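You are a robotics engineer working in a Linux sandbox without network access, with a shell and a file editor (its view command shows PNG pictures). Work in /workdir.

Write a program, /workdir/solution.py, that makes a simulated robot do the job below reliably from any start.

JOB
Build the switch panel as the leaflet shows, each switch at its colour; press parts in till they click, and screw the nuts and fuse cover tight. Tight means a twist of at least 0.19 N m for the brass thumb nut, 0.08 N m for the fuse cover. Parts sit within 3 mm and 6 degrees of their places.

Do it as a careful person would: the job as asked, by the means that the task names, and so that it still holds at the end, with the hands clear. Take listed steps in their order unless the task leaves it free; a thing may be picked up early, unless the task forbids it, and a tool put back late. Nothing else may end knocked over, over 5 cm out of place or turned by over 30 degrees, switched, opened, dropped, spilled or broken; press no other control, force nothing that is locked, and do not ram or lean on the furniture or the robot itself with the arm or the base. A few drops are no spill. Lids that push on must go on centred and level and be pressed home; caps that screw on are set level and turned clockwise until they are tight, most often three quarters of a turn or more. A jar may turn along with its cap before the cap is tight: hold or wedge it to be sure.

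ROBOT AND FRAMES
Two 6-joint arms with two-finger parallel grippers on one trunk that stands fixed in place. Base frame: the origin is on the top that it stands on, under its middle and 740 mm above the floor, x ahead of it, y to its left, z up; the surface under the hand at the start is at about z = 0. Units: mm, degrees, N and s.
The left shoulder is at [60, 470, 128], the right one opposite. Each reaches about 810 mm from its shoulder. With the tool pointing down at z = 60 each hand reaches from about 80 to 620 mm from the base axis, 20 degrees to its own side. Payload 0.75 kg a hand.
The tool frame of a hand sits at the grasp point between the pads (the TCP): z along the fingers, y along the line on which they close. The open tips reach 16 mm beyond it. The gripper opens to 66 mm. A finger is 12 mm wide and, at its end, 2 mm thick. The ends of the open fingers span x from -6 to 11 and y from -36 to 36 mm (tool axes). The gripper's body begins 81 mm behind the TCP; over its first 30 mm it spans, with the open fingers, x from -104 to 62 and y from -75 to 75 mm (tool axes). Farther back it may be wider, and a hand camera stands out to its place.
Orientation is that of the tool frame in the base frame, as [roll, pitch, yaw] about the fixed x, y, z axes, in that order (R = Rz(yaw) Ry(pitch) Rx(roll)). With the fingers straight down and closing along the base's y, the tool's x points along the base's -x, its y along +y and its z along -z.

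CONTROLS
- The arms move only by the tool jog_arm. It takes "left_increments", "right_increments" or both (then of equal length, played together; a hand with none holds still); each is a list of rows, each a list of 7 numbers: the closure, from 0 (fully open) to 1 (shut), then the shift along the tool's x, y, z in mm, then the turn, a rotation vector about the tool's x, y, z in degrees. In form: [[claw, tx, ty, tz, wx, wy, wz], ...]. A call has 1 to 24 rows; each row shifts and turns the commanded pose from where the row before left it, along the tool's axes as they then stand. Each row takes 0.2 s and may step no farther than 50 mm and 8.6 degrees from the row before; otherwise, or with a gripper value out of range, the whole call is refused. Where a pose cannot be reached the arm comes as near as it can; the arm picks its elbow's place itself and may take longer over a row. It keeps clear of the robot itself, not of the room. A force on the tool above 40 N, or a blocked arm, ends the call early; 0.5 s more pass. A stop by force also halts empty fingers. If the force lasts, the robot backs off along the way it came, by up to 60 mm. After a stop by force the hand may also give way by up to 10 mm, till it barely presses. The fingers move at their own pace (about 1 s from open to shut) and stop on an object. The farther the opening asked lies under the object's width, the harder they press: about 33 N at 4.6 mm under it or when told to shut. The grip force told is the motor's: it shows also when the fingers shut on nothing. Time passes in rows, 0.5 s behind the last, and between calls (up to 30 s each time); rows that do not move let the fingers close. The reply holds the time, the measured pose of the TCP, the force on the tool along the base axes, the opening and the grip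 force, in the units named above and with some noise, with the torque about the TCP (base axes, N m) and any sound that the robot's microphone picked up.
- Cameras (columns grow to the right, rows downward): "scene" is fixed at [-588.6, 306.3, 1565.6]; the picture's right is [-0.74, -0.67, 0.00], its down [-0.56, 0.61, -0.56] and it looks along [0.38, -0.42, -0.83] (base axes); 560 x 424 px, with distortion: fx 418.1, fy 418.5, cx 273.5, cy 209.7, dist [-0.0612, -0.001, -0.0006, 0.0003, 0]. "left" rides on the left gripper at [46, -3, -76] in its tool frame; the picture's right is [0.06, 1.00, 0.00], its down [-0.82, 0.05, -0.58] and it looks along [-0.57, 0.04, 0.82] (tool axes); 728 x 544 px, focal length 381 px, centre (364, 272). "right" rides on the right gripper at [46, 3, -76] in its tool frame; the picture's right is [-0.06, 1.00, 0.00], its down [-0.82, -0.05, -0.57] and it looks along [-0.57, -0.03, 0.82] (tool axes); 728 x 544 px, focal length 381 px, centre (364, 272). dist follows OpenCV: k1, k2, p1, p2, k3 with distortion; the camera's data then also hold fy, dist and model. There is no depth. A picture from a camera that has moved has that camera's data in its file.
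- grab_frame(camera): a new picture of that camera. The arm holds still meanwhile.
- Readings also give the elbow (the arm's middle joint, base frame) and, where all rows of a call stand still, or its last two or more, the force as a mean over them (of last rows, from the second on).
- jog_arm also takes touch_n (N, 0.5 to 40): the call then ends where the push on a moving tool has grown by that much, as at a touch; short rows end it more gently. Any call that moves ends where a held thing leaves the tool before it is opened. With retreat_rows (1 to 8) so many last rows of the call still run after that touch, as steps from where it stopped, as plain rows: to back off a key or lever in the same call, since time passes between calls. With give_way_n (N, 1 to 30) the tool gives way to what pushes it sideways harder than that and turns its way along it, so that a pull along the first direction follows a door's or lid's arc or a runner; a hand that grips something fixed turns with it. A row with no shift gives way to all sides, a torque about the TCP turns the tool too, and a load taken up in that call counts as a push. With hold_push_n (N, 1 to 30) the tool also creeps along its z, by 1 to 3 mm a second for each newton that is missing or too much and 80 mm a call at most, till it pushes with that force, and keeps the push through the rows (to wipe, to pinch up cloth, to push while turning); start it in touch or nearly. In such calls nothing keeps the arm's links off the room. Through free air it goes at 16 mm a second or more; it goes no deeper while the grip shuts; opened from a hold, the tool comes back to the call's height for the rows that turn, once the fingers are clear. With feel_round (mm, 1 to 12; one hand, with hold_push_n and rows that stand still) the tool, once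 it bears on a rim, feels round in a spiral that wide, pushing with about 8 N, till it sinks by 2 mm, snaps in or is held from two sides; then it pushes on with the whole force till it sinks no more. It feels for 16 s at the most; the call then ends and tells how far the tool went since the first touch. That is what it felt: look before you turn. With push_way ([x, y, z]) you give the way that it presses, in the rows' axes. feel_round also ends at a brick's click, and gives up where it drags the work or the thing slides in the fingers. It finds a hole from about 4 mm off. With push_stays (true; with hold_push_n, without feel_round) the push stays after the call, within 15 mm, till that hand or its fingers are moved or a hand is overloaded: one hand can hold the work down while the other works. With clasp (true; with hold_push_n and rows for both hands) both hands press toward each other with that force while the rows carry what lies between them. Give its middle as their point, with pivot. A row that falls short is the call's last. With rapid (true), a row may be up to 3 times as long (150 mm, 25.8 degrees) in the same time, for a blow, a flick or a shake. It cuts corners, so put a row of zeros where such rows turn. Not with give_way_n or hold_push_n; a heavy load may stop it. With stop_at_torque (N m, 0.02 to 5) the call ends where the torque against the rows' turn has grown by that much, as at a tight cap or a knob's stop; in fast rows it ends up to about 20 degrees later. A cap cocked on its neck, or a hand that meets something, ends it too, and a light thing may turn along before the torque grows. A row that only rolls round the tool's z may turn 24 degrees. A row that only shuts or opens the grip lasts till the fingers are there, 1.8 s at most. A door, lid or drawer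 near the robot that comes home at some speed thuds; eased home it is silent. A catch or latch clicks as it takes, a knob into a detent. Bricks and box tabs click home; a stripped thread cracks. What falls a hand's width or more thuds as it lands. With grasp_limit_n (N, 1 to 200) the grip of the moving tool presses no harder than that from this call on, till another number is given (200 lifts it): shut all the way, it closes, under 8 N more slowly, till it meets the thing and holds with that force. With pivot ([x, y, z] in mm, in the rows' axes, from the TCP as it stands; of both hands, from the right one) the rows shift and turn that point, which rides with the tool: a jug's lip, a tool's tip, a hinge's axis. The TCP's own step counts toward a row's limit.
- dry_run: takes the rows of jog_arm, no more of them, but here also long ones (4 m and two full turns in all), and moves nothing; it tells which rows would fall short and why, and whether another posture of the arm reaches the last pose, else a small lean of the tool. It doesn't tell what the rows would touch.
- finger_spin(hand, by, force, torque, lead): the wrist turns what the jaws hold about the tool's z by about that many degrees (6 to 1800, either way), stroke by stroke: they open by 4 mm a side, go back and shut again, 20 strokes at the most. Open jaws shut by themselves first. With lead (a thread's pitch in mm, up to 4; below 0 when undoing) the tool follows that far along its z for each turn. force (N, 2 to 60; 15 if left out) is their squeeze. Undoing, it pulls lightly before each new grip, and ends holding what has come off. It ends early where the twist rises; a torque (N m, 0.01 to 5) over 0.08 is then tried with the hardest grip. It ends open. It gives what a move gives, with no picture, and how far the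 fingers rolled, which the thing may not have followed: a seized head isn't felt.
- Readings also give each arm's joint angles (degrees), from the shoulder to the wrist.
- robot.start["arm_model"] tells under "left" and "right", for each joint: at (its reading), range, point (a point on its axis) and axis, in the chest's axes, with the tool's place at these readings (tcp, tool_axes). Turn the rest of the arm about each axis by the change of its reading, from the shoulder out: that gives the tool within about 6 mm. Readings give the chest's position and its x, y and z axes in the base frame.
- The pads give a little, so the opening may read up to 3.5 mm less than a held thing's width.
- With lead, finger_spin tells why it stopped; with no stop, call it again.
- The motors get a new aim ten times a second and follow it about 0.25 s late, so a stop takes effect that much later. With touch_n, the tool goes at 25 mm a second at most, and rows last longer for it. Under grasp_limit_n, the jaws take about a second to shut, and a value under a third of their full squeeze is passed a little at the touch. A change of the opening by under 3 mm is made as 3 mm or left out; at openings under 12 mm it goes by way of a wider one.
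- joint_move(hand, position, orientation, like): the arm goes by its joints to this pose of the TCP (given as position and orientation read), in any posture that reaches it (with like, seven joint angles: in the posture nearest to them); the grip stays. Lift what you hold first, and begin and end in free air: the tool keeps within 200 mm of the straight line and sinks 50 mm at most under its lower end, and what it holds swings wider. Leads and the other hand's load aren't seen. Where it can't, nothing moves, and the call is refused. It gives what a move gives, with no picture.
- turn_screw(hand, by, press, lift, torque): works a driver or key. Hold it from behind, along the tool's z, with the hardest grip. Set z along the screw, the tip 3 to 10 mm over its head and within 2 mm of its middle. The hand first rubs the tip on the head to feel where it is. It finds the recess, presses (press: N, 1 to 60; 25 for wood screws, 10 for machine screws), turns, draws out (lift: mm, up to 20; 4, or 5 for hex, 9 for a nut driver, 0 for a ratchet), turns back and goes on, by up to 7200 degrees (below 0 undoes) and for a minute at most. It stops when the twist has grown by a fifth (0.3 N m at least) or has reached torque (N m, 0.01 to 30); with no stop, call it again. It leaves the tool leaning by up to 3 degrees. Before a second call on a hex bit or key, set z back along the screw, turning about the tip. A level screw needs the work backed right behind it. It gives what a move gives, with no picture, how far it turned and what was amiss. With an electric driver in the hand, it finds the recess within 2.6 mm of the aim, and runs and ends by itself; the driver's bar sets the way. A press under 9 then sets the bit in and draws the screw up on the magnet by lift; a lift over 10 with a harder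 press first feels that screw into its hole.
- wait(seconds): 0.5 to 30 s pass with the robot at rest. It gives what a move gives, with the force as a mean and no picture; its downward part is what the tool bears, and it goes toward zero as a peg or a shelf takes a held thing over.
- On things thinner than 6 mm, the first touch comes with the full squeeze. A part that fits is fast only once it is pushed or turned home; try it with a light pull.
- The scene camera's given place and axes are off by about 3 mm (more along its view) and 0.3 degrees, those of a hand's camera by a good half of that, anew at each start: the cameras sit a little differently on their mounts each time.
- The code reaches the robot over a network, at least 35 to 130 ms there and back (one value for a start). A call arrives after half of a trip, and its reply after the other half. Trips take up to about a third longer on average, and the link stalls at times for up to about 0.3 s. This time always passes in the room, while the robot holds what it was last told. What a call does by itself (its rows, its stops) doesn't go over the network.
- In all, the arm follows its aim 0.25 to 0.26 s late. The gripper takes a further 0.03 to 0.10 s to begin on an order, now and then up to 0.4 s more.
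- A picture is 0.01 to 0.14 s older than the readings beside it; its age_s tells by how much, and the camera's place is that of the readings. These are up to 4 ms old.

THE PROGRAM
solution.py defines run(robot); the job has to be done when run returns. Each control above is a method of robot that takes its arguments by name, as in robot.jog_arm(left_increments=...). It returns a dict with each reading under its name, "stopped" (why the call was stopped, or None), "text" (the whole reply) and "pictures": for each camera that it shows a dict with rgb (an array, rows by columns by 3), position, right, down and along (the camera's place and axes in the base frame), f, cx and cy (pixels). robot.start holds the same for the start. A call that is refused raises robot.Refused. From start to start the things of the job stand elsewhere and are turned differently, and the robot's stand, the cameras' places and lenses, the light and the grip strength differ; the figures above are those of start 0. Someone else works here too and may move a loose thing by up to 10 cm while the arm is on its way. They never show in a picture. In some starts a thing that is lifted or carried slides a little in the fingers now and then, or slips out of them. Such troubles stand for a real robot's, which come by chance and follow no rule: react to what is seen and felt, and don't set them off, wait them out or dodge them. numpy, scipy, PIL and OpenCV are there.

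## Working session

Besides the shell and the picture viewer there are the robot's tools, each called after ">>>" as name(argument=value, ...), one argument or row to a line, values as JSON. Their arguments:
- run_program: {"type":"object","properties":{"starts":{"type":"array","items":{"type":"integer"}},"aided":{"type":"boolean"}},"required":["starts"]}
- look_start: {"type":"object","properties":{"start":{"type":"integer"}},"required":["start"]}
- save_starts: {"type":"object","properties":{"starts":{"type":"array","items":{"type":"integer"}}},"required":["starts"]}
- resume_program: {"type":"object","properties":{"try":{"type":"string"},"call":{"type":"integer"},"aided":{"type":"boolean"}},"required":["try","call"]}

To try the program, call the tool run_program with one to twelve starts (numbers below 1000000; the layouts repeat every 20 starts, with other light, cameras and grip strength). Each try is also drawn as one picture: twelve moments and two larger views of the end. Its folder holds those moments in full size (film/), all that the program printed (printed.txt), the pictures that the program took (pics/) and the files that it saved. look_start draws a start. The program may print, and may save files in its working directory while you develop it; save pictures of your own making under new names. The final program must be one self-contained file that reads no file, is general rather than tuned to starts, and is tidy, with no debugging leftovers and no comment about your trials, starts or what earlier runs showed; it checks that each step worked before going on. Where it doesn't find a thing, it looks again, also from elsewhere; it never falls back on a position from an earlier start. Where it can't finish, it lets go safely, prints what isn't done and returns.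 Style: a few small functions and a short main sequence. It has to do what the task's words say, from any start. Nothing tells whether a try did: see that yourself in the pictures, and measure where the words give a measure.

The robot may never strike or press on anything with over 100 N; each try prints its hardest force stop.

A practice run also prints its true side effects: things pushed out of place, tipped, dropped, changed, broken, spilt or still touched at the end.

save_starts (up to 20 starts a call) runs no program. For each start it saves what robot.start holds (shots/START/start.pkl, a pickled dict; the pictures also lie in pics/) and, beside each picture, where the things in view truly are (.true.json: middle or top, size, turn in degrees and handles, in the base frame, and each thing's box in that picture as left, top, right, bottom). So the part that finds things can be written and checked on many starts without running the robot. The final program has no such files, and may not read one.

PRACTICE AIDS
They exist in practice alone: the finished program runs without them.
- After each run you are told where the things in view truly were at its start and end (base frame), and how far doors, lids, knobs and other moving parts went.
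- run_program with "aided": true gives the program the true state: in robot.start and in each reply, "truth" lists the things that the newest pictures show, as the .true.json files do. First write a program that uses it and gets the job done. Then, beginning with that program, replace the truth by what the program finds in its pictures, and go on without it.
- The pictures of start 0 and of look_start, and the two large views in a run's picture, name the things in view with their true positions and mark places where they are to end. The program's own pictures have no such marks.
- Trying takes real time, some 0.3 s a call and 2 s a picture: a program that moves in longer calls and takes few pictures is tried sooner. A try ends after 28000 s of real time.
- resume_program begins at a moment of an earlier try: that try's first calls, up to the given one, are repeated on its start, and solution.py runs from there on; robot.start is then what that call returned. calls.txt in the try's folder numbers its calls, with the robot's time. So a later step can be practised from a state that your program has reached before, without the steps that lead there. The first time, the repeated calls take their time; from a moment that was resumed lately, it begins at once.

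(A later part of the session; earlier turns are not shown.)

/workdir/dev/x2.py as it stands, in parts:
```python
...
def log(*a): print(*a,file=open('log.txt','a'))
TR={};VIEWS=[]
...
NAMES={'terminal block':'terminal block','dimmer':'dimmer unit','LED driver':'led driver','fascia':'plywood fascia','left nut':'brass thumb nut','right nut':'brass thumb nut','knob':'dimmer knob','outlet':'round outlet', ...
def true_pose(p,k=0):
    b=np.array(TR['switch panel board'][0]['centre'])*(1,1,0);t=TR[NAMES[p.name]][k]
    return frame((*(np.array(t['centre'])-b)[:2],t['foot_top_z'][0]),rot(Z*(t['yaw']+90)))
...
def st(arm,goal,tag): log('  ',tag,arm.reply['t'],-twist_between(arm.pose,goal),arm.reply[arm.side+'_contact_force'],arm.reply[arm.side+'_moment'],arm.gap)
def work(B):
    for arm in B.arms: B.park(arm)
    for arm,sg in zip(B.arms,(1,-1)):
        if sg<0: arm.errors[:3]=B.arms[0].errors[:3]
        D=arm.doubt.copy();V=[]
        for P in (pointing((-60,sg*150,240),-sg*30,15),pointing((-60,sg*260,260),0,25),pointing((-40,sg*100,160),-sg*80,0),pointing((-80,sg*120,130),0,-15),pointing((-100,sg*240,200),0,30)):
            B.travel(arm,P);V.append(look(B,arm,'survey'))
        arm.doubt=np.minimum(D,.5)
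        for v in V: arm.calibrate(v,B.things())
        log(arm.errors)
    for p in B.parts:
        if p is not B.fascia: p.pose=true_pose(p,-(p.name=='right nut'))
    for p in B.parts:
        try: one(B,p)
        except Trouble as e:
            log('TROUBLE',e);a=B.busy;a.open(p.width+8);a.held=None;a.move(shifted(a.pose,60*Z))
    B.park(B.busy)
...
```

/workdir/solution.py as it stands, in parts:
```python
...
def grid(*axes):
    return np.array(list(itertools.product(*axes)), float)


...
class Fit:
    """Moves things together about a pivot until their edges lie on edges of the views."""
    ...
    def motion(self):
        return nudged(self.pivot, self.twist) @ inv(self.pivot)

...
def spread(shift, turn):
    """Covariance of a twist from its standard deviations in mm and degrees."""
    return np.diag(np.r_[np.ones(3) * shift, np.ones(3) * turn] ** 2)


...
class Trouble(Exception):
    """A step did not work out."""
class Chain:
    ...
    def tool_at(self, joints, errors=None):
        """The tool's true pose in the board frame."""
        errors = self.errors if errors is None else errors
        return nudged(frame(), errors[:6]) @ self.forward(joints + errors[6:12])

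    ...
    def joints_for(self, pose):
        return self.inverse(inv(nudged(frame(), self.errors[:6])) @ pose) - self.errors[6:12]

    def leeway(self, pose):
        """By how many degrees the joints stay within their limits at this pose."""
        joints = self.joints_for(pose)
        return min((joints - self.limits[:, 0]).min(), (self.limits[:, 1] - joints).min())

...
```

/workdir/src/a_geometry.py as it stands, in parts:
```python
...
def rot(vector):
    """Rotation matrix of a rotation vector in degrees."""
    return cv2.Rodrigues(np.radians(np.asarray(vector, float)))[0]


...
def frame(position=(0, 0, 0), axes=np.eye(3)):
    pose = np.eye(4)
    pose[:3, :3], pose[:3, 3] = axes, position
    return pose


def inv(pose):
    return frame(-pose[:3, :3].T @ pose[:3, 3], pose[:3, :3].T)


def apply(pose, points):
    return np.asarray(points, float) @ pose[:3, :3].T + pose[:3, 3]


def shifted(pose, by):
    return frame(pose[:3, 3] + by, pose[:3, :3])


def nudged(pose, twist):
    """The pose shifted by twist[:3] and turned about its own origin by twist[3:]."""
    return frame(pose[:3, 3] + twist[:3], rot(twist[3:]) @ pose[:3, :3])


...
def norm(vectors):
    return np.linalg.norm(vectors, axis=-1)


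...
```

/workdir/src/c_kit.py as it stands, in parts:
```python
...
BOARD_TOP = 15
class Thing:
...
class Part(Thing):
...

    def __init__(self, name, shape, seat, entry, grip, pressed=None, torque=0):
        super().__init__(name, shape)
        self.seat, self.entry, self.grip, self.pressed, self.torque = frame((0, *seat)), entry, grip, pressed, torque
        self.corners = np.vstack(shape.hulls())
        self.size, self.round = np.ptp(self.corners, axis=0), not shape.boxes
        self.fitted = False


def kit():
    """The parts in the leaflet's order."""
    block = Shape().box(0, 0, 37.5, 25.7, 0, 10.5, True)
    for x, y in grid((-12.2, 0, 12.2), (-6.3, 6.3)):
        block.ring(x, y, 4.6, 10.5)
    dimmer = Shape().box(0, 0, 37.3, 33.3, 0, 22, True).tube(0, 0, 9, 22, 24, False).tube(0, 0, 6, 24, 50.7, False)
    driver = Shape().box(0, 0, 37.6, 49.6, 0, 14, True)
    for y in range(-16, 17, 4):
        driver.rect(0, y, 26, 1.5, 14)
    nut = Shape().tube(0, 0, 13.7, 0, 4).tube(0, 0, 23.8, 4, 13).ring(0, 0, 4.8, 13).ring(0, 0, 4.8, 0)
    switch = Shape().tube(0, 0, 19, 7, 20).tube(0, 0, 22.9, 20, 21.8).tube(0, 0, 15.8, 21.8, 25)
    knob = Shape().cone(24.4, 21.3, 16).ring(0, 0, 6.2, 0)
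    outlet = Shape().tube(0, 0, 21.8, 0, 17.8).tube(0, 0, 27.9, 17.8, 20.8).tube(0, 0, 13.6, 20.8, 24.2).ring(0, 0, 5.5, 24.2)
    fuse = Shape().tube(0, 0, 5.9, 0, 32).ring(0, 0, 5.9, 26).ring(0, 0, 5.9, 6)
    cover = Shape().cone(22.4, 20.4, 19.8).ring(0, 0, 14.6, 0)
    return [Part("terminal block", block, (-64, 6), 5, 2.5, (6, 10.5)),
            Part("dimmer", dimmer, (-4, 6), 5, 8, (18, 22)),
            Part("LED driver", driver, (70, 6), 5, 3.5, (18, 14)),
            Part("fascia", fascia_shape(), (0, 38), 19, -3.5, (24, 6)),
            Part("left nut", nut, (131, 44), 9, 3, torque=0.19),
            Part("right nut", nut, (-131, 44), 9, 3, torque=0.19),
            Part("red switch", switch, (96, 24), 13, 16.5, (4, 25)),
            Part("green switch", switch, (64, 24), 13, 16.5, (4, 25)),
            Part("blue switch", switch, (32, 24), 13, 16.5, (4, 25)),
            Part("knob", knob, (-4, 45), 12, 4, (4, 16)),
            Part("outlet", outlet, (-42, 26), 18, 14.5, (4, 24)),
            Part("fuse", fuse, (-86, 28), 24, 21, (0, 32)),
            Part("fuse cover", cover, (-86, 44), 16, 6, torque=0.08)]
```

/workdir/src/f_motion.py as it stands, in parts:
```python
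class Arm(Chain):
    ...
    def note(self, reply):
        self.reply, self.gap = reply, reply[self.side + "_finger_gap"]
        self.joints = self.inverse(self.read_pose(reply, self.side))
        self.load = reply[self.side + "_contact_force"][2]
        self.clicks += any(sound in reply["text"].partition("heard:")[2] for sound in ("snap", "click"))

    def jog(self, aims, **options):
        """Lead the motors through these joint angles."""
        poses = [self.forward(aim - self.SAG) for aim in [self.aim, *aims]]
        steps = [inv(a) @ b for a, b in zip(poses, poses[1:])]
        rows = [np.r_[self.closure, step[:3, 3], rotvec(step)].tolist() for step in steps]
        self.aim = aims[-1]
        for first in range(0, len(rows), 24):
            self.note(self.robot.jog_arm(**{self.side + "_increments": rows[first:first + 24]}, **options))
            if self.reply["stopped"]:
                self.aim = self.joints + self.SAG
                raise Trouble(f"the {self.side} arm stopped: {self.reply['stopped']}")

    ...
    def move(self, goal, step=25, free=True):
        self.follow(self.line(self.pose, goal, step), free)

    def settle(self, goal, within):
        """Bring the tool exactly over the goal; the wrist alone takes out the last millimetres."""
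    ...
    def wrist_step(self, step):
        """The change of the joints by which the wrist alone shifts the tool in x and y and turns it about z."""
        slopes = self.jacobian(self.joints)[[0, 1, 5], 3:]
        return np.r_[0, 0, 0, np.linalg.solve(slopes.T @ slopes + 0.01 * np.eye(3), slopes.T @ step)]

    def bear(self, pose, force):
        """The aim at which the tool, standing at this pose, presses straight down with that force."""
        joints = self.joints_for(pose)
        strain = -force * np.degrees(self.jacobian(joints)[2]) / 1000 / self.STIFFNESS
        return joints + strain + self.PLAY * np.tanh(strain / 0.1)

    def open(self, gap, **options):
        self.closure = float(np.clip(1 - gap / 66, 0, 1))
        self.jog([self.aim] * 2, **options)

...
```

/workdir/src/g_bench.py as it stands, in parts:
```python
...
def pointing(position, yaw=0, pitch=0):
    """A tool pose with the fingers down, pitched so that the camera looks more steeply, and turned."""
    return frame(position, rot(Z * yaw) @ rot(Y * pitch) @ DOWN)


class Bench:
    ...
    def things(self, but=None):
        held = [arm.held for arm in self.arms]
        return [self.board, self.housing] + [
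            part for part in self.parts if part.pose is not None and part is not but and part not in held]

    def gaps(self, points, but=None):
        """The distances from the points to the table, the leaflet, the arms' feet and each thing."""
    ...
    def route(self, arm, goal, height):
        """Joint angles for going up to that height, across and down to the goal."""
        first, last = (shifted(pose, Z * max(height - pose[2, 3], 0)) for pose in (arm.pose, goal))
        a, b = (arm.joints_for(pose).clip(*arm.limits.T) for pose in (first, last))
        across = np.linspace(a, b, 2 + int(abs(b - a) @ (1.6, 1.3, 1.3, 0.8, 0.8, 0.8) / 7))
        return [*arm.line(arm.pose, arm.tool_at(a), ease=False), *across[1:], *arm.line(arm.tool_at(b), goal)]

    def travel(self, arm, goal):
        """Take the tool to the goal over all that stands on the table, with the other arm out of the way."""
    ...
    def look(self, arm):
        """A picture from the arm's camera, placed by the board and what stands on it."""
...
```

```bash
cd /workdir; cat > src/i_handling.py <<'EOF'


# ---------------------------------------------------------------- choosing a grip

PAD = np.array([3.0, 0, 11])
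TIP = np.array([3.0, 0, 16])


class Grip:
    """One way for an arm to hold a part: the tool at this yaw and pitch in the part's frame."""

    def __init__(self, arm, part, yaw, pitch):
        self.arm, self.part, self.pitch, self.width = arm, part, pitch, part.size[0 if yaw % 180 else 1]
        corner = 5 * (abs(np.cos(np.radians(pitch))) + abs(np.sin(np.radians(pitch))))
        height = part.grip + corner if abs(pitch) < 90 else part.corners[:, 2].max() - 2 - corner
        aside = np.sign(pitch) * max(corner + 1 - self.width / 2, 0) * (abs(pitch) > 25)
        self.pose = pointing(rot(Z * yaw) @ (aside, 0, height), yaw, pitch) @ frame(-PAD)

    def opening(self, room):
        return min(self.width + room, 66)

    def strain(self, bench, pose, room):
        return bench.strain(self.arm, pose @ self.pose, self.opening(room), self.part)


def possible_grips(bench, part):
    """The best ways to take the part where it lies, for each arm and pitch, with their strain."""
    pitches = range(-50, 51, 10) if part.pose[2, 2] > -0.35 else (-140, -130, -120, -100, 100, 120, 130, 140)
    found = []
    for arm, pitch in itertools.product(bench.arms, pitches):
        grips = [Grip(arm, part, yaw, pitch) for yaw in range(0, 360, 15 if part.round else 90)]
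        found += sorted(((grip.strain(bench, part.pose, 12), grip) for grip in grips), key=first)[:1 if part.round else 4]
    return sorted((pair for pair in found if pair[0] < np.inf), key=first)


def best_move(bench, grips, goal, turns, lift=0):
    """The grip, and the turn of the goal about the upright, that strain least: (strain, grip, goal)."""
    best = np.inf, None, None
    for (taking, grip), turn in itertools.product(grips, turns):
        if taking < best[0]:
            pose = nudged(goal, np.r_[0, 0, 0, 0, 0, turn])
            best = min(best, (taking + grip.strain(bench, shifted(pose, Z * lift), 7), grip, pose), key=first)
    return best


def seating_move(bench, part, grips):
    across = X if part is bench.fascia else Y
    grips = [(strain + (grip.pitch / 15) ** 2, grip) for strain, grip in grips
             if (part.round or abs(grip.pose[:3, 1] @ across) > 0.9) and abs(grip.pitch) <= part.lean]
    turns = range(0, 360, 15) if part.round else (0,) if part is bench.fascia else (0, 180)
    return best_move(bench, sorted(grips, key=first), bench.housing.pose @ part.seat, turns, 6)


def staging_move(bench, part, grips):
    """A move to a free place on the board that brings the part nearer to upright and in reach of its seat's arm."""
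    axes = np.eye(3) if part.pose[2, 2] > -0.35 else rot(Y * 90)
    seat = (bench.housing.pose @ part.seat)[:3, 3]
    arms = [min(bench.arms, key=lambda arm: norm(arm.foot - seat)), *(grip.arm for _, grip in grips[:1])]
    around = np.array([rot(Z * turn) @ (radius, 0, z) for turn in range(0, 360, 30)
                       for radius, z in ((12, 19), (30, 19), (45, 30), (65, 48), (90, 65))])
    spots = [spot for spot in grid(range(-135, 110, 15), range(-300, 301, 20), (0,))
             if all(arm.leeway(pointing(spot + Z * 70)) > 2 for arm in arms)]
    spots.sort(key=lambda spot: np.exp(-bench.gaps(around + spot, part).clip(-4) / 2).sum() + norm(spot - seat) / 3000)
    foot = Z * (BOARD_TOP - (part.corners @ axes[2]).min())
    moves = [best_move(bench, grips, frame(spot + foot, axes), range(0, 360, 15)) for spot in spots[:4]]
    return min([(np.inf, None, None), *moves], key=first)


def choose_move(bench, part):
    """How to take the part, and where to: its seat if that can be done, else a place on the way."""
    grips = possible_grips(bench, part)
    for plan in (seating_move, staging_move):
        _, grip, goal = plan(bench, part, grips)
        if grip:
            return grip, goal, plan is seating_move
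    raise Trouble(f"no way to take the {part.name}")
EOF
cat >> src/a_geometry.py <<'EOF'


def first(items):
    return items[0]
EOF
sed -i 's/for first in range(0, len(rows), 24)/for begin in range(0, len(rows), 24)/; s/rows\[first:first + 24\]/rows[begin:begin + 24]/' src/f_motion.py
sed -i 's/first, last = (shifted/ends = (shifted/; s/for pose in (first, last))/for pose in ends)/' src/g_bench.py
python3 - <<'EOF'
s=open('/workdir/src/c_kit.py').read()
s=s.replace("pressed=None, torque=0):","pressed=None, torque=0, lean=20):").replace("        self.fitted = False","        self.lean, self.fitted = 0 if torque else lean, False")
s=s.replace("(4, 25))","(4, 25), lean=50)").replace("(0, 32))","(0, 32), lean=50)").replace("(24, 6))","(24, 6), lean=40)")
open('/workdir/src/c_kit.py','w').write(s)
EOF
cat > dev/x5.py <<'EOF'
def lower(arm,T):
    z=arm.pose[2,3]-T[2,3]
    while True:
        z-=3;arm.move(shifted(T,Z*z),1.5,False);left=arm.pose[2,3]-T[2,3];st(arm,T,'down %.0f'%z)
        if (left>z+1.5 and arm.load>4) or z<-12: return left
def feel(arm,T,left,yaw):
    base=arm.bear(shifted(T,Z*left),4)
    for r in (1,2,3,4):
        t=np.linspace(0,2*np.pi,18)
        arm.jog([base+arm.wrist_step(((r+a/6.3-.5)*np.cos(a),(r+a/6.3-.5)*np.sin(a),yaw*r*np.sin(3*a))) for a in t]);st(arm,T,'feel %d'%r)
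        if arm.pose[2,3]-T[2,3]<left-1.5: return True
def press(arm,P,forces):
    n=arm.clicks
    for F in forces:
        Q=shifted(P,Z*(arm.pose[2,3]-P[2,3]));arm.jog(np.linspace(arm.aim,arm.bear(Q,F),4)[1:]);st(arm,P,'press %d'%F)
        if arm.clicks>n: break
    arm.jog(np.linspace(arm.aim,arm.joints,4)[1:]);st(arm,P,'relaxed')
def tr(B,arm,p,tag): look(B,arm,tag+' '+p.name);log('  truth',TR[NAMES[p.name]])
def one(B,p):
    t0=time.time();g,target,seated=choose_move(B,p);arm=g.arm;log('==',p.name,arm.side,g.pitch,seated,target[:3,3],'%.1fs'%(time.time()-t0))
    B.travel(arm,shifted(p.pose@g.pose,Z*45));arm.open(66)
    v=look(B,arm,'hover '+p.name)
    if p is not B.fascia:
        tp=min((true_pose(p,k) for k in range(len(TR[NAMES[p.name]]))),key=lambda t:norm(t[:3,3]-p.pose[:3,3]))
        if norm(tp[:3,3]-p.pose[:3,3])>3: p.pose=tp;log('moved');return one(B,p)
    f=Fit([v],[p],p.pose[:3,3],spread((2,2,.3),(.1,.1,3)),B.things());p.pose=f.motion@p.pose;log('  fit',f.quality,f.twist)
    arm.open(g.opening(12));G=p.pose@g.pose
    arm.settle(shifted(G,Z*25),1);arm.move(G,10);arm.settle(G,.7);arm.open(0);st(arm,G,'shut')
    arm.held=p;arm.hold=inv(arm.pose)@p.pose;arm.hold[1,3]=0
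    arm.move(shifted(G,Z*40),10)
    top=max(p.entry,32 if p.seat[2,3]<10 else 0)*seated
    B.travel(arm,shifted(target,Z*(top+20))@inv(arm.hold))
    if not seated:
        arm.move(shifted(target,Z*4)@inv(arm.hold),4);lower(arm,target@inv(arm.hold));arm.open(g.opening(7));arm.held=None;p.pose=target;arm.move(shifted(arm.pose,Z*40),8);return one(B,p)
    for h in (top+8,top+4):
        arm.settle(shifted(target,Z*h)@inv(arm.hold),1)
        v=look(B,arm,'held '+p.name);R6=np.kron(np.eye(2),arm.pose[:3,:3])
        t=Thing('x',p.shape,arm.pose@arm.hold)
        P=[B.housing]+[q for q in B.parts if q.fitted]
        f=Fit([v],P,B.housing.pose[:3,3],spread((1,1,.001),(.001,.001,.4)),[t]);log('  panel',f.quality,f.twist[[0,1,5]])
        for q in P: q.pose=f.motion@q.pose
        target=f.motion@target
        f=Fit([v],[t],apply(arm.pose,PAD),R6@spread((1,.5,.5),(.5,1.5,.5))@R6.T);log('  inhand',f.quality,R6.T@f.twist)
        arm.hold=inv(arm.pose)@f.motion@t.pose
    T=target@inv(arm.hold)
    arm.settle(shifted(T,Z*(top+3)),.4);st(arm,T,'aligned')
    if top>p.entry: arm.move(shifted(T,Z*9),3);st(arm,T,'in')
    for k in range(3):
        left=lower(arm,T)
        if left<min(p.entry-2,5) or not feel(arm,T,left,0 if p.round else .4): break
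    tr(B,arm,p,'lowered')
    if p.torque:
        for k in range(3):
            arm.note(arm.robot.finger_spin(hand=arm.side,by=(180,720,1800)[k],force=20,torque=p.torque*1.3,lead=1.5));st(arm,T,'spun');txt=arm.reply['text'];tr(B,arm,p,'spun')
        arm.aim=arm.joints
    else:
        arm.jog(np.linspace(arm.aim,arm.joints,4)[1:])
    arm.open(g.opening(7));arm.held=None;p.pose=target;p.fitted=True
    arm.move(shifted(arm.pose,Z*25),8);tr(B,arm,p,'released')
    if p.pressed:
        arm.open(p.pressed[0])
        P=frame(apply(target,Z*p.pressed[1]),T[:3,:3])@frame(-TIP);arm.settle(shifted(P,Z*8),.7);lower(arm,P)
        press(arm,P,(8,14,20,26,31));arm.move(shifted(P,Z*(top+20)));arm.open(50);tr(B,arm,p,'done')
EOF
sed -i 's/a.open(p.width+8)/a.open(a.gap+8)/' dev/x2.py
cat src/*.py dev/x2.py dev/x5.py > solution.py
```

```text
(no output)
```

>>> run_program(
  starts=[15,16],
  aided=true,
)

```text
start 15: the program ran to its end; ended at 1340 s after 695 calls; force stops 0; side effects: none; picture: runs/011_start15/film.png
truly, at the start (base frame, mm): led driver middle [352.0, 281.0, 22.0], turned -95.0 degrees; dimmer unit middle [143.0, 246.0, 41.0], turned -160.0 degrees; plywood fascia middle [320.0, 10.0, 37.0], turned -90.0 degrees; terminal block middle [389.0, 30.0, 21.0], turned -81.0 degrees; brass thumb nut middle [413.0, -213.0, 22.0], turned 3.0 degrees; brass thumb nut middle [405.0, -275.0, 22.0], turned 2.0 degrees; red snap-in switch middle [210.0, 225.0, 31.0], turned -90.0 degrees; green snap-in switch middle [210.0, 325.0, 31.0], turned -90.0 degrees; blue snap-in switch middle [210.0, 275.0, 31.0], turned -90.0 degrees; round outlet middle [160.0, -205.0, 33.0], turned -90.0 degrees; dimmer knob middle [225.0, -308.0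, 23.0], turned -5.0 degrees; fuse cover middle [357.0, -211.0, 25.0], turned 161.0 degrees; switch panel board middle [270.0, 10.0, 19.0], turned -90.0 degrees; panel housing middle [205.0, 10.0, 42.0], turned -90.0 degrees; switch panel leaflet middle [566.0, -47.0, 133.0], turned -91.0 degrees
truly, at the end (base frame, mm): dimmer unit middle [205.0, 6.0, 47.0], turned -90.0 degrees; plywood fascia middle [205.0, 10.0, 53.0], turned -90.0 degrees; fuse middle [205.0, -76.0, 58.0], turned -72.0 degrees; terminal block middle [205.0, -54.0, 27.0], turned 90.0 degrees; brass thumb nut middle [205.0, 141.0, 67.0], turned 39.0 degrees; brass thumb nut middle [204.0, -121.0, 67.0], turned -155.0 degrees; red snap-in switch middle [204.0, 106.0, 51.0], turned -124.0 degrees; green snap-in switch middle [204.0, 74.0, 51.0], turned -135.0 degrees; blue snap-in switch middle [205.0, 42.0, 51.0], turned -136.0 degrees; round outlet middle [205.0, -32.0, 53.0], turned -78.0 degrees; dimmer knob middle [205.0, 6.0, 68.0], turned 30.0 degrees; fuse cover middle [205.0, -76.0, 69.0], turned -162.0 degrees

start 16: the program ran to its end; ended at 1523 s after 798 calls; force stops 0; side effects: none; picture: runs/011_start16/film.png
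truly, at the start (base frame, mm): led driver middle [461.0, 298.0, 22.0], turned 171.0 degrees; dimmer unit middle [223.0, 30.0, 41.0], turned -139.0 degrees; plywood fascia middle [420.0, -40.0, 37.0], turned -90.0 degrees; fuse middle [260.0, -308.0, 35.0], turned -90.0 degrees; terminal block middle [496.0, 60.0, 21.0], turned -177.0 degrees; brass thumb nut middle [238.0, -350.0, 22.0], turned -157.0 degrees; brass thumb nut middle [355.0, -390.0, 22.0], turned 21.0 degrees; red snap-in switch middle [310.0, 175.0, 31.0], turned -90.0 degrees; green snap-in switch middle [310.0, 275.0, 31.0], turned -90.0 degrees; blue snap-in switch middle [310.0, 225.0, 31.0], turned -90.0 degrees; round outlet middle [260.0, -255.0, 33.0], turned -90.0 degrees; dimmer knob middle [288.0, -355.0, 23.0], turned 154.0 degrees; fuse cover middle [224.0, -87.0, 25.0], turned 40.0 degrees; panel housing middle [305.0, -40.0, 42.0], turned -90.0 degrees; switch panel board middle [370.0, -40.0, 19.0], turned -90.0 degrees; switch panel leaflet middle [666.0, 25.0, 133.0], turned -86.0 degrees
truly, at the end (base frame, mm): dimmer unit middle [305.0, -44.0, 47.0], turned 90.0 degrees; plywood fascia middle [304.0, -40.0, 53.0], turned -90.0 degrees; fuse middle [304.0, -126.0, 58.0], turned -80.0 degrees; terminal block middle [305.0, -103.0, 27.0], turned 90.0 degrees; brass thumb nut middle [306.0, 92.0, 67.0], turned -44.0 degrees; brass thumb nut middle [304.0, -170.0, 66.0], turned -84.0 degrees; red snap-in switch middle [305.0, 56.0, 51.0], turned -120.0 degrees; green snap-in switch middle [305.0, 24.0, 51.0], turned -135.0 degrees; blue snap-in switch middle [305.0, -8.0, 51.0], turned -136.0 degrees; round outlet middle [304.0, -82.0, 53.0], turned -59.0 degrees; dimmer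 knob middle [305.0, -44.0, 68.0], turned -151.0 degrees; fuse cover middle [304.0, -126.0, 69.0], turned 19.0 degrees
```

```bash
cd /workdir; ./lg 011_start15 | grep -vE "look|panel|^ fit|inhand" | sed -E 's/^( [a-z]+ -?[0-9]*) ?[0-9]+\.[0-9] \[ ?([^ ]+ [^ ]+ [^ ]+) [^]]*\] (\[[^]]*\]) \[[^]]*\]/\1 [\2] \3/' | awk '/^ down/{l=$0;next} l{print l;l=""} {print}' | cut -c1-260
```

```text
[-268.08 -9.21 -0.95 -0. -0.32 0.26 -0.16 0.02 0.16 1.5 -0.6 0.46 0.25 0.21 -0.19 -0.09 0.05 -0.03]
[-277.29 -8.46 -1.63 -0.27 0.15 0.47 0.31 -0.43 0.19 -2.3 -1.4 -1.86 0.73 0.04 0.66 0.17 -0.11 -0.01]
== terminal block left 0 True [-65. -64. 21.] 0.1s
 shut 12 [-0.14 -0.62 -0.] [1.4, -1.8, 3.4] 24.8
 aligned 14 [-0.16 0.23 34.6] [1.8, -2.2, -0.7] 24.8
 in 14 [0.76 -1.18 14.08] [-0.4, -0.4, 1.2] 24.8
 down -1 [-0.28 -0.04 2.2] [-1.4, 0.5, 5.8] 24.8
 truth [{: [205.0, -54.0, 29.0], 'yaw': 90.0, 'tilt': 2, 'foot_top_z': [23.0, 35.0]}]
 truth [{: [205.0, -54.0, 28.0], 'yaw': 90.0, 'tilt': 0, 'foot_top_z': [22.0, 33.0]}]
 down -3 [0.87 -1.4 1.61] [0.0, -1.0, 9.9] 6.0
 press 8 [0.66 -0.2 1.51] [-0.6, -0.5, 7.3] 5.8
 press 14 [0.56 -0.2 1.31] [0.3, -1.3, 12.1] 5.8
 TEXT 169.2 ['heard: snap']
 press 20 [0.56 -0.6 0.81] [1.5, -1.8, 16.8] 5.6
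 relaxed 17 [0.67 -0.7 0.81] [-0.5, -0.8, 3.4] 5.6
 truth [{: [205.0, -53.0, 27.0], 'yaw': 90.0, 'tilt': 0, 'foot_top_z': [21.0, 32.0]}]
== dimmer left 0 True [-65.02 -3.96 21. ] 0.1s
 shut 19 [-1.01 -0.38 -0.7] [0.7, 1.3, 2.7] 32.8
 aligned 21 [-0.19 -0.17 34.57] [-0.3, -1.0, 0.0] 32.8
 in 21 [-0.62 0.26 9.63] [0.1, 0.6, 0.9] 32.8
 down -5 [0.49 0.18 -0.73] [0.4, 1.9, 7.5] 32.8
 truth [{: [205.0, 6.0, 47.0], 'yaw': -89.0, 'tilt': 0, 'foot_top_z': [21.0, 72.0]}]
 truth [{: [205.0, 7.0, 47.0], 'yaw': -89.0, 'tilt': 0, 'foot_top_z': [21.0, 72.0]}]
 down -6 [-0.73 0.2 -0.27] [-1.3, 1.2, 11.1] 17.2
 press 8 [-0.73 0.2 -0.27] [-0.1, -0.8, 10.7] 17.2
 press 14 [-0.73 0.2 -0.27] [1.0, -1.5, 12.2] 17.2
 press 20 [-0.84 0.3 -0.27] [-0.1, -1.1, 16.4] 17.2
 press 26 [-0.84 0.3 -0.27] [1.3, -2.2, 20.4] 17.2
 press 31 [-0.83 0.29 -0.26] [1.7, -1.1, 24.1] 17.2
 relaxed 24 [-1.36 1.88 -0.17] [-0.3, 1.5, -0.4] 17.8
 truth [{: [205.0, 7.0, 47.0], 'yaw': -90.0, 'tilt': 0, 'foot_top_z': [21.0, 72.0]}]
== LED driver left 0 True [-65.07 70.06 21. ] 0.1s
 shut 26 [0.03 0.03 -1.38] [-0.5, 0.3, 4.7] 48.8
 aligned 27 [-0.24 -0. 34.31] [0.8, -0.9, 0.5] 48.8
 in 28 [1.02 -0.8 10.16] [-0.2, 0.4, 1.2] 48.8
 down 1 [0.51 -0.36 2.68] [-1.1, 1.9, 4.5] 48.8
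 truth [{: [205.0, 80.0, 31.0], 'yaw': -90.0, 'tilt': 1, 'foot_top_z': [24.0, 38.0]}]
 truth [{: [205.0, 80.0, 28.0], 'yaw': -90.0, 'tilt': 0, 'foot_top_z': [21.0, 35.0]}]
 down -3 [1.46 -0.12 0.15] [-1.0, 1.3, 7.6] 17.4
 press 8 [0.85 0.77 -0.36] [0.2, -0.5, 7.6] 18.2
 press 14 [0.75 0.77 -0.55] [0.3, -0.2, 15.5] 18.0
 press 20 [0.75 0.77 -0.55] [0.8, -0.1, 18.9] 18.0
 press 26 [0.75 0.77 -0.55] [1.0, 0.2, 22.3] 18.0
 press 31 [0.65 0.77 -0.65] [0.9, -0.8, 24.7] 18.0
 relaxed 30 [0.75 0.77 -0.35] [-0.7, 0.8, 2.4] 17.8
 truth [{: [205.0, 81.0, 28.0], 'yaw': -90.0, 'tilt': 0, 'foot_top_z': [21.0, 35.0]}]
== fascia left 0 True [-65.12 0.39 53. ] 0.1s
 shut 32 [0.08 0.64 -0.08] [0.5, -1.1, 7.3] 57.4
 aligned 33 [0.18 0.01 21.49] [0.0, -1.0, 0.3] 57.4
 down 0 [0.42 0.57 3.22] [-1.8, -0.3, 9.7] 57.4
 truth [{: [205.0, 11.0, 56.0], 'yaw': -90.0, 'tilt': 0, 'foot_top_z': [41.0, 70.0]}]
 truth [{: [205.0, 11.0, 53.0], 'yaw': -90.0, 'tilt': 0, 'foot_top_z': [39.0, 67.0]}]
 down -4 [1.42 -0.45 -0.29] [0.4, 2.1, 10.5] 23.8
 press 8 [1.42 -0.45 -0.29] [-0.1, -0.1, 11.8] 23.8
 press 14 [1.32 -0.45 -0.3] [-0.2, -0.8, 13.1] 23.8
 press 20 [1.32 -0.44 -0.41] [1.5, -2.2, 18.9] 23.8
 press 26 [1.32 -0.44 -0.41] [-0.2, -1.4, 22.7] 23.8
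 press 31 [1.32 -0.44 -0.41] [0.3, -2.2, 28.7] 23.8
 relaxed 36 [1.71 -0.75 1.49] [-1.3, 3.4, -0.4] 23.8
 truth [{: [205.0, 11.0, 53.0], 'yaw': -90.0, 'tilt': 0, 'foot_top_z': [39.0, 67.0]}]
== left nut right -10 False [75. 0. 15.] 1.0s
 shut 39 [-0.18 0.55 0.26] [0.2, 0.3, 1.8] 22.4
 down -6 [0.91 1.88 -0.69] [0.2, -0.2, 12.5] 22.4
== left nut left 0 True [-65.07 131.39 59. ] 0.5s
 shut 44 [-0.87 -0.24 -0.72] [0.5, -1.0, 4.7] 22.4
 aligned 46 [-0.14 0.4 12.76] [1.4, -1.3, 0.3] 22.4
 down 1 [0.22 0.16 5.25] [-1.9, 3.4, 15.0] 22.4
 feel 1 [0.32 0.16 5.24] [-1.6, -0.4, 8.7] 22.4
 feel 2 [0.29 0.18 5.11] [-1.6, 0.2, 6.5] 22.4
 feel 3 [0.4 0.08 4.81] [-3.0, 1.1, 11.5] 22.4
 feel 4 [0.71 -0.6 4.51] [-2.3, -1.5, 5.9] 22.4
 truth [{: [405.0, -275.0, 22.0], 'yaw': 2.0, 'tilt': 0, 'foot_top_z': [15.0, 28.0]}]
 TEXT 499.1 ['fingers rolled: 180.0', 'strokes: 3']
 spun 49 [-0.85 0.87 1.92] [-0.2, 1.1, 0.6] 35.6
 truth [{: [405.0, -275.0, 22.0], 'yaw': 2.0, 'tilt': 0, 'foot_top_z': [15.0, 28.0]}]
 TEXT 565.5 ['fingers rolled: 700.0', 'strokes: 5']
 spun 56 [0.73 2.32 -3.76] [1.3, -0.8, -0.2] 65.8
 truth [{: [405.0, -275.0, 22.0], 'yaw': 2.0, 'tilt': 0, 'foot_top_z': [15.0, 28.0]}]
 TEXT 628.8 ['fingers rolled: 540.0', 'strokes: 4']
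 spun 62 [-0.15 2.3 -2.01] [-0.5, 0.3, 0.2] 65.6
 truth [{: [405.0, -275.0, 22.0], 'yaw': 2.0, 'tilt': 0, 'foot_top_z': [15.0, 28.0]}]
 truth [{: [405.0, -275.0, 22.0], 'yaw': 2.0, 'tilt': 0, 'foot_top_z': [15.0, 28.0]}]
== right nut right 0 True [ -63.75 -130.33 59. ] 0.4s
 shut 65 [-0.86 -0.78 0.06] [0.3, 0.2, 2.1] 22.8
 aligned 67 [0.04 -0.09 12.5] [0.7, 2.6, -1.0] 22.8
 down 0 [0.15 0.53 3.97] [-0.8, -2.0, 12.5] 22.8
 truth [{: [205.0, -121.0, 70.0], 'yaw': -15.0, 'tilt': 0, 'foot_top_z': [64.0, 77.0]}]
 TEXT 692.4 ['fingers rolled: 180.0', 'strokes: 3']
 spun 69 [0.09 0.32 -1.8] [-0.1, -0.9, 1.1] 36.4
 truth [{: [206.0, -120.0, 70.0], 'yaw': 180.0, 'tilt': 0, 'foot_top_z': [63.0, 76.0]}]
 TEXT 751.5 ['fingers rolled: 720.0', 'strokes: 6']
 spun 75 [-0.99 -1.54 -2.12] [-1.0, -2.7, -0.9] 55.6
 truth [{: [204.0, -121.0, 68.0], 'yaw': -177.0, 'tilt': 0, 'foot_top_z': [62.0, 75.0]}]
 TEXT 818.6 ['fingers rolled: 700.0', 'strokes: 5']
 spun 81 [0.58 -7. 3.78] [1.2, 2.1, -0.3] 66.0
 truth [{: [205.0, -122.0, 67.0], 'yaw': -155.0, 'tilt': 0, 'foot_top_z': [60.0, 73.0]}]
 truth [{: [205.0, -122.0, 67.0], 'yaw': -155.0, 'tilt': 0, 'foot_top_z': [60.0, 73.0]}]
== red switch left 0 True [-64.65 96.34 39. ] 0.4s
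 shut 85 [0.68 0.11 -0.05] [-0.6, -0.9, 1.0] 21.4
 aligned 86 [-0.13 0.35 17.02] [-0.3, 0.4, 0.8] 21.4
 down 11 [-0.29 -0.28 13.42] [-0.1, 1.7, 5.6] 21.4
 feel 1 [-0.29 -0.26 13.3] [-0.9, 1.0, 11.1] 21.4
 feel 2 [1.02 0.57 9.19] [-0.7, -0.7, 1.1] 21.4
 down 0 [-0.08 -0.1 2.45] [-0.4, 1.2, 5.8] 21.4
 truth [{: [204.0, 105.0, 53.0], 'yaw': -123.0, 'tilt': 2, 'foot_top_z': [40.0, 66.0]}]
 truth [{: [205.0, 105.0, 53.0], 'yaw': -123.0, 'tilt': 0, 'foot_top_z': [40.0, 65.0]}]
 down -2 [0.47 -1.02 0.38] [-0.2, -0.4, 10.9] 4.8
 press 8 [0.26 -0.72 0.37] [0.0, -1.8, 10.4] 4.8
 press 14 [0.37 -0.52 0.18] [1.3, -0.9, 13.8] 4.8
 TEXT 891.1 ['heard: snap']
 press 20 [0.27 -0.42 -0.62] [0.9, -2.6, 18.8] 4.8
 relaxed 89 [0.27 -0.52 -0.53] [-0.1, -0.3, 3.3] 4.8
 truth [{: [205.0, 105.0, 51.0], 'yaw': -124.0, 'tilt': 0, 'foot_top_z': [39.0, 64.0]}]
== green switch left 0 True [-64.79 63.91 39. ] 0.5s
 shut 90 [-0.12 -0.28 -0.41] [-0.7, -0.2, 1.7] 21.6
 aligned 92 [-0.05 0.15 16.4] [-0.2, 0.2, -0.1] 21.6
 down 1 [0.39 -0.19 3.79] [-1.0, 1.1, 5.4] 21.6
 truth [{: [205.0, 73.0, 55.0], 'yaw': -135.0, 'tilt': 0, 'foot_top_z': [43.0, 68.0]}]
 truth [{: [205.0, 73.0, 53.0], 'yaw': -135.0, 'tilt': 0, 'foot_top_z': [40.0, 65.0]}]
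 down -3 [-0.09 -0.33 0.55] [-0.3, 1.0, 7.2] 3.2
 press 8 [-0.09 -0.33 0.45] [-0.5, -1.1, 9.1] 3.2
 press 14 [-0.29 -0.03 0.34] [0.7, -0.7, 14.2] 3.2
 TEXT 944.3 ['heard: snap']
 press 20 [-0.19 0.08 -0.76] [-0.1, -1.3, 15.7] 3.2
 relaxed 94 [-0.18 0.17 -0.75] [-0.5, 0.2, 1.9] 3.2
 truth [{: [205.0, 73.0, 51.0], 'yaw': -135.0, 'tilt': 0, 'foot_top_z': [39.0, 64.0]}]
== blue switch left 0 True [-64.95 31.82 39. ] 0.4s
 shut 96 [-0.81 0.87 -2.21] [-0.2, 0.0, 1.8] 21.6
 aligned 97 [0.08 -0.1 16.96] [-0.6, 0.9, -0.2] 21.6
 down 2 [-0.06 0.1 4.85] [0.3, 0.7, 6.4] 21.6
 truth [{: [204.0, 41.0, 57.0], 'yaw': -135.0, 'tilt': 1, 'foot_top_z': [44.0, 69.0]}]
 truth [{: [205.0, 41.0, 53.0], 'yaw': -136.0, 'tilt': 0, 'foot_top_z': [40.0, 65.0]}]
 down -4 [0.52 -0.41 0.52] [-0.5, 1.8, 9.0] 3.2
 press 8 [0.52 -0.41 0.52] [-0.7, -0.5, 8.6] 3.2
 press 14 [0.22 -0.02 0.43] [0.2, 0.7, 12.5] 3.2
 press 20 [0.12 -0.02 0.13] [-0.5, -0.2, 17.9] 3.2
 TEXT 1000.2 ['heard: snap']
 press 26 [-0.17 -0.11 -0.57] [0.4, -1.1, 21.8] 3.2
 relaxed 100 [-0.07 -0.01 -0.57] [-0.6, -1.4, 1.5] 3.2
 truth [{: [205.0, 41.0, 51.0], 'yaw': -136.0, 'tilt': 0, 'foot_top_z': [39.0, 64.0]}]
== knob right 0 True [-64.94 -4.37 60. ] 0.3s
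 shut 102 [0.4 -0.59 -0.36] [-0.1, -0.9, 1.4] 22.4
 aligned 105 [0.16 0.15 14.07] [0.4, -0.5, -0.8] 22.4
 down -4 [0.21 0.78 -0.27] [0.9, 0.3, 9.7] 22.4
 truth [{: [205.0, 6.0, 69.0], 'yaw': 30.0, 'tilt': 1, 'foot_top_z': [61.0, 77.0]}]
 truth [{: [205.0, 6.0, 69.0], 'yaw': 30.0, 'tilt': 0, 'foot_top_z': [61.0, 77.0]}]
 down -4 [0.58 1.08 1.37] [-1.0, 0.2, 11.0] 4.8
 press 8 [0.38 0.58 1.37] [0.4, 0.8, 11.1] 4.8
 press 14 [0.39 0.18 1.15] [1.0, 0.3, 13.6] 4.8
 press 20 [0.39 -0.02 0.96] [1.2, 2.2, 18.1] 4.8
 TEXT 1081.5 ['heard: snap']
 press 26 [0.48 -0.01 0.18] [0.1, 2.2, 23.6] 4.8
 relaxed 108 [0.38 -0.01 0.58] [-0.7, -0.8, 1.7] 4.8
 truth [{: [205.0, 5.0, 68.0], 'yaw': 30.0, 'tilt': 0, 'foot_top_z': [60.0, 76.0]}]
== outlet right 0 True [-64.87 -42.34 41. ] 0.5s
 shut 110 [-0.21 -0.21 -1.46] [1.0, 0.0, 0.2] 26.4
 aligned 111 [0.28 -0.13 20.35] [0.0, -0.4, 0.5] 26.4
 down 2 [0.42 1.43 5.09] [0.0, -0.3, 9.6] 26.4
 feel 1 [0.35 -0.06 5.29] [-0.2, -0.1, 6.0] 26.4
 feel 2 [-0.14 -0.14 5.2] [-1.2, -2.5, 9.2] 26.4
 feel 3 [0.05 -0.21 5.34] [-2.2, -1.8, 8.6] 26.4
 feel 4 [-0.16 -0.07 5.38] [-2.6, -2.0, 9.8] 26.4
 truth [{: [205.0, -33.0, 59.0], 'yaw': -75.0, 'tilt': 1, 'foot_top_z': [47.0, 72.0]}]
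 truth [{: [205.0, -33.0, 54.0], 'yaw': -78.0, 'tilt': 0, 'foot_top_z': [42.0, 66.0]}]
 down 1 [-0.09 1.09 2.15] [-0.3, 0.0, 5.8] 4.8
 press 8 [-0.29 0.78 1.83] [0.0, 2.2, 10.3] 4.8
 press 14 [-0.59 0.68 1.73] [0.2, 1.6, 12.6] 4.6
 TEXT 1154.0 ['heard: snap']
 press 20 [-0.3 0.98 0.93] [1.2, 0.9, 17.6] 4.6
 relaxed 115 [-0.77 -0.04 1.09] [-0.5, -0.7, -0.2] 4.8
 truth [{: [204.0, -33.0, 53.0], 'yaw': -78.0, 'tilt': 0, 'foot_top_z': [41.0, 65.0]}]
== fuse right 0 True [-64.6 -86.49 43. ] 0.5s
 shut 117 [-0.6 0.18 -0.52] [0.0, 0.5, 1.1] 5.0
 aligned 118 [0.29 -0.07 26.75] [-0.8, -0.1, 0.7] 5.0
 down -0 [0.41 0.94 4.28] [-0.5, -1.3, 5.4] 5.0
 truth [{: [205.0, -76.0, 63.0], 'yaw': -73.0, 'tilt': 1, 'foot_top_z': [47.0, 79.0]}]
 truth [{: [205.0, -76.0, 58.0], 'yaw': -72.0, 'tilt': 0, 'foot_top_z': [42.0, 74.0]}]
 down -3 [1.23 0.32 -0.04] [0.1, -0.8, 9.4] 0.0
 press 8 [0.95 -0.32 -0.18] [1.2, 1.1, 10.9] 0.0
 press 14 [0.94 -0.31 -0.17] [-0.3, 1.0, 14.1] 0.0
 press 20 [0.94 -0.22 -0.28] [1.1, -0.3, 19.4] 0.0
 press 26 [0.94 -0.41 -0.26] [1.3, 1.5, 23.7] 0.0
 press 31 [0.94 -0.41 -0.26] [0.5, 2.8, 24.4] 0.0
 relaxed 121 [0.64 -0.32 -0.07] [-0.5, -0.4, 3.9] 0.0
 truth [{: [205.0, -76.0, 58.0], 'yaw': -72.0, 'tilt': 0, 'foot_top_z': [42.0, 74.0]}]
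== fuse cover right 0 True [-64.98 -86.96 59. ] 0.3s
 shut 123 [-0.76 -0.59 -1.61] [-1.3, 0.7, 1.5] 21.2
 aligned 124 [0.08 0.36 19.83] [-0.5, -0.1, -0.5] 21.2
 down -4 [0.38 0.44 1.99] [-0.9, -1.1, 11.0] 21.2
 truth [{: [205.0, -76.0, 72.0], 'yaw': -164.0, 'tilt': 0, 'foot_top_z': [62.0, 82.0]}]
 TEXT 1272.0 ['fingers rolled: 180.0', 'strokes: 3']
 spun 127 [-0.36 -0.74 -0.16] [-0.1, -0.9, 0.3] 34.4
 truth [{: [205.0, -76.0, 72.0], 'yaw': 20.0, 'tilt': 0, 'foot_top_z': [62.0, 82.0]}]
 TEXT 1317.6 ['fingers rolled: 547.0', 'strokes: 6', 'stopped: the twist at the wrist rose to the torque asked for']
 spun 131 [-1.01 -0.44 -2.43] [-0.9, 0.9, 0.3] 34.0
 truth [{: [204.0, -76.0, 69.0], 'yaw': -156.0, 'tilt': 0, 'foot_top_z': [59.0, 79.0]}]
 TEXT 1329.1 ['fingers rolled: 0.0', 'strokes: 2', 'stopped: the twist at the wrist rose to the torque asked for']
 spun 132 [0.01 -0.74 -2.43] [-0.4, -0.2, -0.2] 33.2
 truth [{: [205.0, -76.0, 69.0], 'yaw': -162.0, 'tilt': 0, 'foot_top_z': [59.0, 79.0]}]
 truth [{: [205.0, -76.0, 69.0], 'yaw': -162.0, 'tilt': 0, 'foot_top_z': [59.0, 79.0]}]
```

```bash
cd /workdir
./lg 011_start16 | grep -E "==|TEXT|feel|TROUBLE" | cut -c1-110 | awk '/feel/{n++;next} {if(n)printf "(feel %d) ",n; n=0; printf "%s; ",$0}'; echo
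cat > dev/x6.py <<'EOF'
def screw(B,arm,p,target):
    arm.jog(np.linspace(arm.aim,arm.joints,3)[1:]);z=5 if 'nut' in p.name else 3;pitch=.7 if 'nut' in p.name else 1.5;E6=np.eye(6)[5]*arm.sign
    def regrip(q6,lim):
        arm.open(34);P=pointing(target[:3,3]+Z*(max(z,0)+p.grip+16));q=arm.joints_for(P);q[5]=q6*arm.sign
        n=int(abs(q[5]-arm.joints[5])/22)+2;arm.jog(np.linspace(arm.aim,arm.aim+np.eye(6)[5]*(q[5]-arm.joints[5]),n)[1:]);P=arm.tool_at(q);arm.settle(P,.7);arm.open(0,grasp_limit_n=lim);st(arm,P,'gripped');return P
    for k in range(14):
        P=regrip(-160,10)
        try: arm.jog([arm.aim+E6*20*i for i in range(1,17)],stop_at_torque=.08)
        except Trouble as e: log(e,arm.joints[5]);break
        finally: st(arm,P,'turned')
        z-=pitch*320/360
    tr(B,arm,p,'run down')
    P=regrip(-30,200);q0=arm.joints[5];a0=arm.aim[5]
    for k in range(45):
        arm.jog([arm.aim+E6*(.5 if k<12 else 1 if k<25 else 2)]*3);log('  tw %.1f %.1f'%((arm.aim[5]-a0)*arm.sign,(arm.joints[5]-q0)*arm.sign),arm.reply[arm.side+'_moment'][2],arm.reply[arm.side+'_gripper_force'])
        if k%11==0: tr(B,arm,p,'tw')
    arm.jog([arm.joints])
_one=one
def one(B,p):
    if p.name in('fascia','right nut','fuse cover','fuse'): _one(B,p)
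EOF
python3 - <<'EOF'
s=open('/workdir/dev/x5.py').read()
a=s.index("        for k in range(3):\n            arm.note(arm.robot.finger_spin");b=s.index("    else:\n        arm.jog(np.linspace(arm.aim,arm.joints,4)")
open('/workdir/dev/x5.py','w').write(s[:a]+"        screw(B,arm,p,target)\n"+s[b:])
EOF
cat src/*.py dev/x2.py dev/x5.py dev/x6.py > solution.py
```

```text
== terminal block left -10 False [ 0. 60. 15.] 1.2s; == terminal block right -10 False [ 0. 20. 15.] 1.4s; == terminal block right -10 False [ 15. -220. 15.] 1.3s; == terminal block right 0 True [-65. -64. 21.] 0.1s; (feel 4)  TEXT 279.2 ['heard: snap']; == dimmer right 0 True [-65.01 -4.02 21. ] 0.1s; == LED driver left 0 True [-65.01 69.9 21. ] 0.1s; == fascia right 0 True [-65.16 -0.18 53. ] 0.1s; (feel 4) == left nut right 0 False [ 0. 20. 15.] 1.1s; == left nut left 0 True [-65.04 130.82 59. ] 0.5s;  TEXT 678.7 ['fingers rolled: 180.0', 'strokes: 3'];  TEXT 729.4 ['fingers rolled: 720.0', 'strokes: 6'];  TEXT 800.7 ['fingers rolled: 700.0', 'strokes: 5']; == right nut right 0 True [ -64.4 -131.08 59. ] 0.3s;  TEXT 874.8 ['fingers rolled: 180.0', 'strokes: 3'];  TEXT 925.4 ['fingers rolled: 720.0', 'strokes: 6'];  TEXT 987.2 ['fingers rolled: 1050.0', 'strokes: 7']; == red switch left 0 True [-64.47 96.77 39. ] 0.5s;  TEXT 1063.5 ['heard: snap']; == green switch left 0 True [-64.56 64.71 39. ] 0.4s;  TEXT 1126.6 ['heard: snap']; == blue switch left 0 True [-64.52 32.52 39. ] 0.4s;  TEXT 1188.6 ['heard: snap']; == knob right 0 True [-64.57 -3.69 60. ] 0.3s;  TEXT 1259.7 ['heard: snap']; == outlet right 0 True [-64.63 -41.97 41. ] 0.4s;  TEXT 1323.3 ['heard: snap']; == fuse right 0 True [-64.57 -86.18 43. ] 0.4s; (feel 4) == fuse cover right 0 True [-64.78 -86.28 59. ] 0.7s;  TEXT 1461.2 ['fingers rolled: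 180.0', 'strokes: 3'];  TEXT 1497.7 ['fingers rolled: 525.0', 'strokes: 5', 'stopped: the twist at the wrist rose to the torque asked;  TEXT 1509.5 ['fingers rolled: 8.0', 'strokes: 2', 'stopped: the twist at the wrist rose to the torque asked f; 
```

>>> run_program(
  starts=[15],
  aided=true,
)

```text
start 15: the program ran to its end; ended at 610 s after 422 calls; force stops 0; side effects: none; picture: runs/012_start15/film.png
truly, at the start (base frame, mm): led driver middle [352.0, 281.0, 22.0], turned -95.0 degrees; dimmer unit middle [143.0, 246.0, 41.0], turned -160.0 degrees; plywood fascia middle [320.0, 10.0, 37.0], turned -90.0 degrees; terminal block middle [389.0, 30.0, 21.0], turned -81.0 degrees; brass thumb nut middle [413.0, -213.0, 22.0], turned 3.0 degrees; brass thumb nut middle [405.0, -275.0, 22.0], turned 2.0 degrees; red snap-in switch middle [210.0, 225.0, 31.0], turned -90.0 degrees; green snap-in switch middle [210.0, 325.0, 31.0], turned -90.0 degrees; blue snap-in switch middle [210.0, 275.0, 31.0], turned -90.0 degrees; round outlet middle [160.0, -205.0, 33.0], turned -90.0 degrees; dimmer knob middle [225.0, -308.0, 23.0], turned -5.0 degrees; fuse cover middle [357.0, -211.0, 25.0], turned 161.0 degrees; switch panel board middle [270.0, 10.0, 19.0], turned -90.0 degrees; panel housing middle [205.0, 10.0, 42.0], turned -90.0 degrees; switch panel leaflet middle [566.0, -47.0, 133.0], turned -91.0 degrees
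truly, at the end (base frame, mm): led driver middle [353.0, 285.0, 22.0], turned -95.0 degrees; dimmer unit middle [144.0, 251.0, 41.0], turned -160.0 degrees; plywood fascia middle [205.0, 15.0, 53.0], turned -90.0 degrees; fuse middle [205.0, -70.0, 58.0], turned -75.0 degrees; terminal block middle [388.0, 34.0, 21.0], turned -81.0 degrees; brass thumb nut middle [411.0, -210.0, 22.0], turned 3.0 degrees; brass thumb nut middle [204.0, -115.0, 65.0], turned -50.0 degrees; red snap-in switch middle [211.0, 230.0, 31.0], turned -90.0 degrees; green snap-in switch middle [211.0, 330.0, 31.0], turned -90.0 degrees; blue snap-in switch middle [211.0, 280.0, 31.0], turned -90.0 degrees; round outlet middle [159.0, -200.0, 33.0], turned -90.0 degrees; dimmer knob middle [223.0, -304.0, 23.0], turned -5.0 degrees; fuse cover middle [205.0, -71.0, 69.0], turned -143.0 degrees
```

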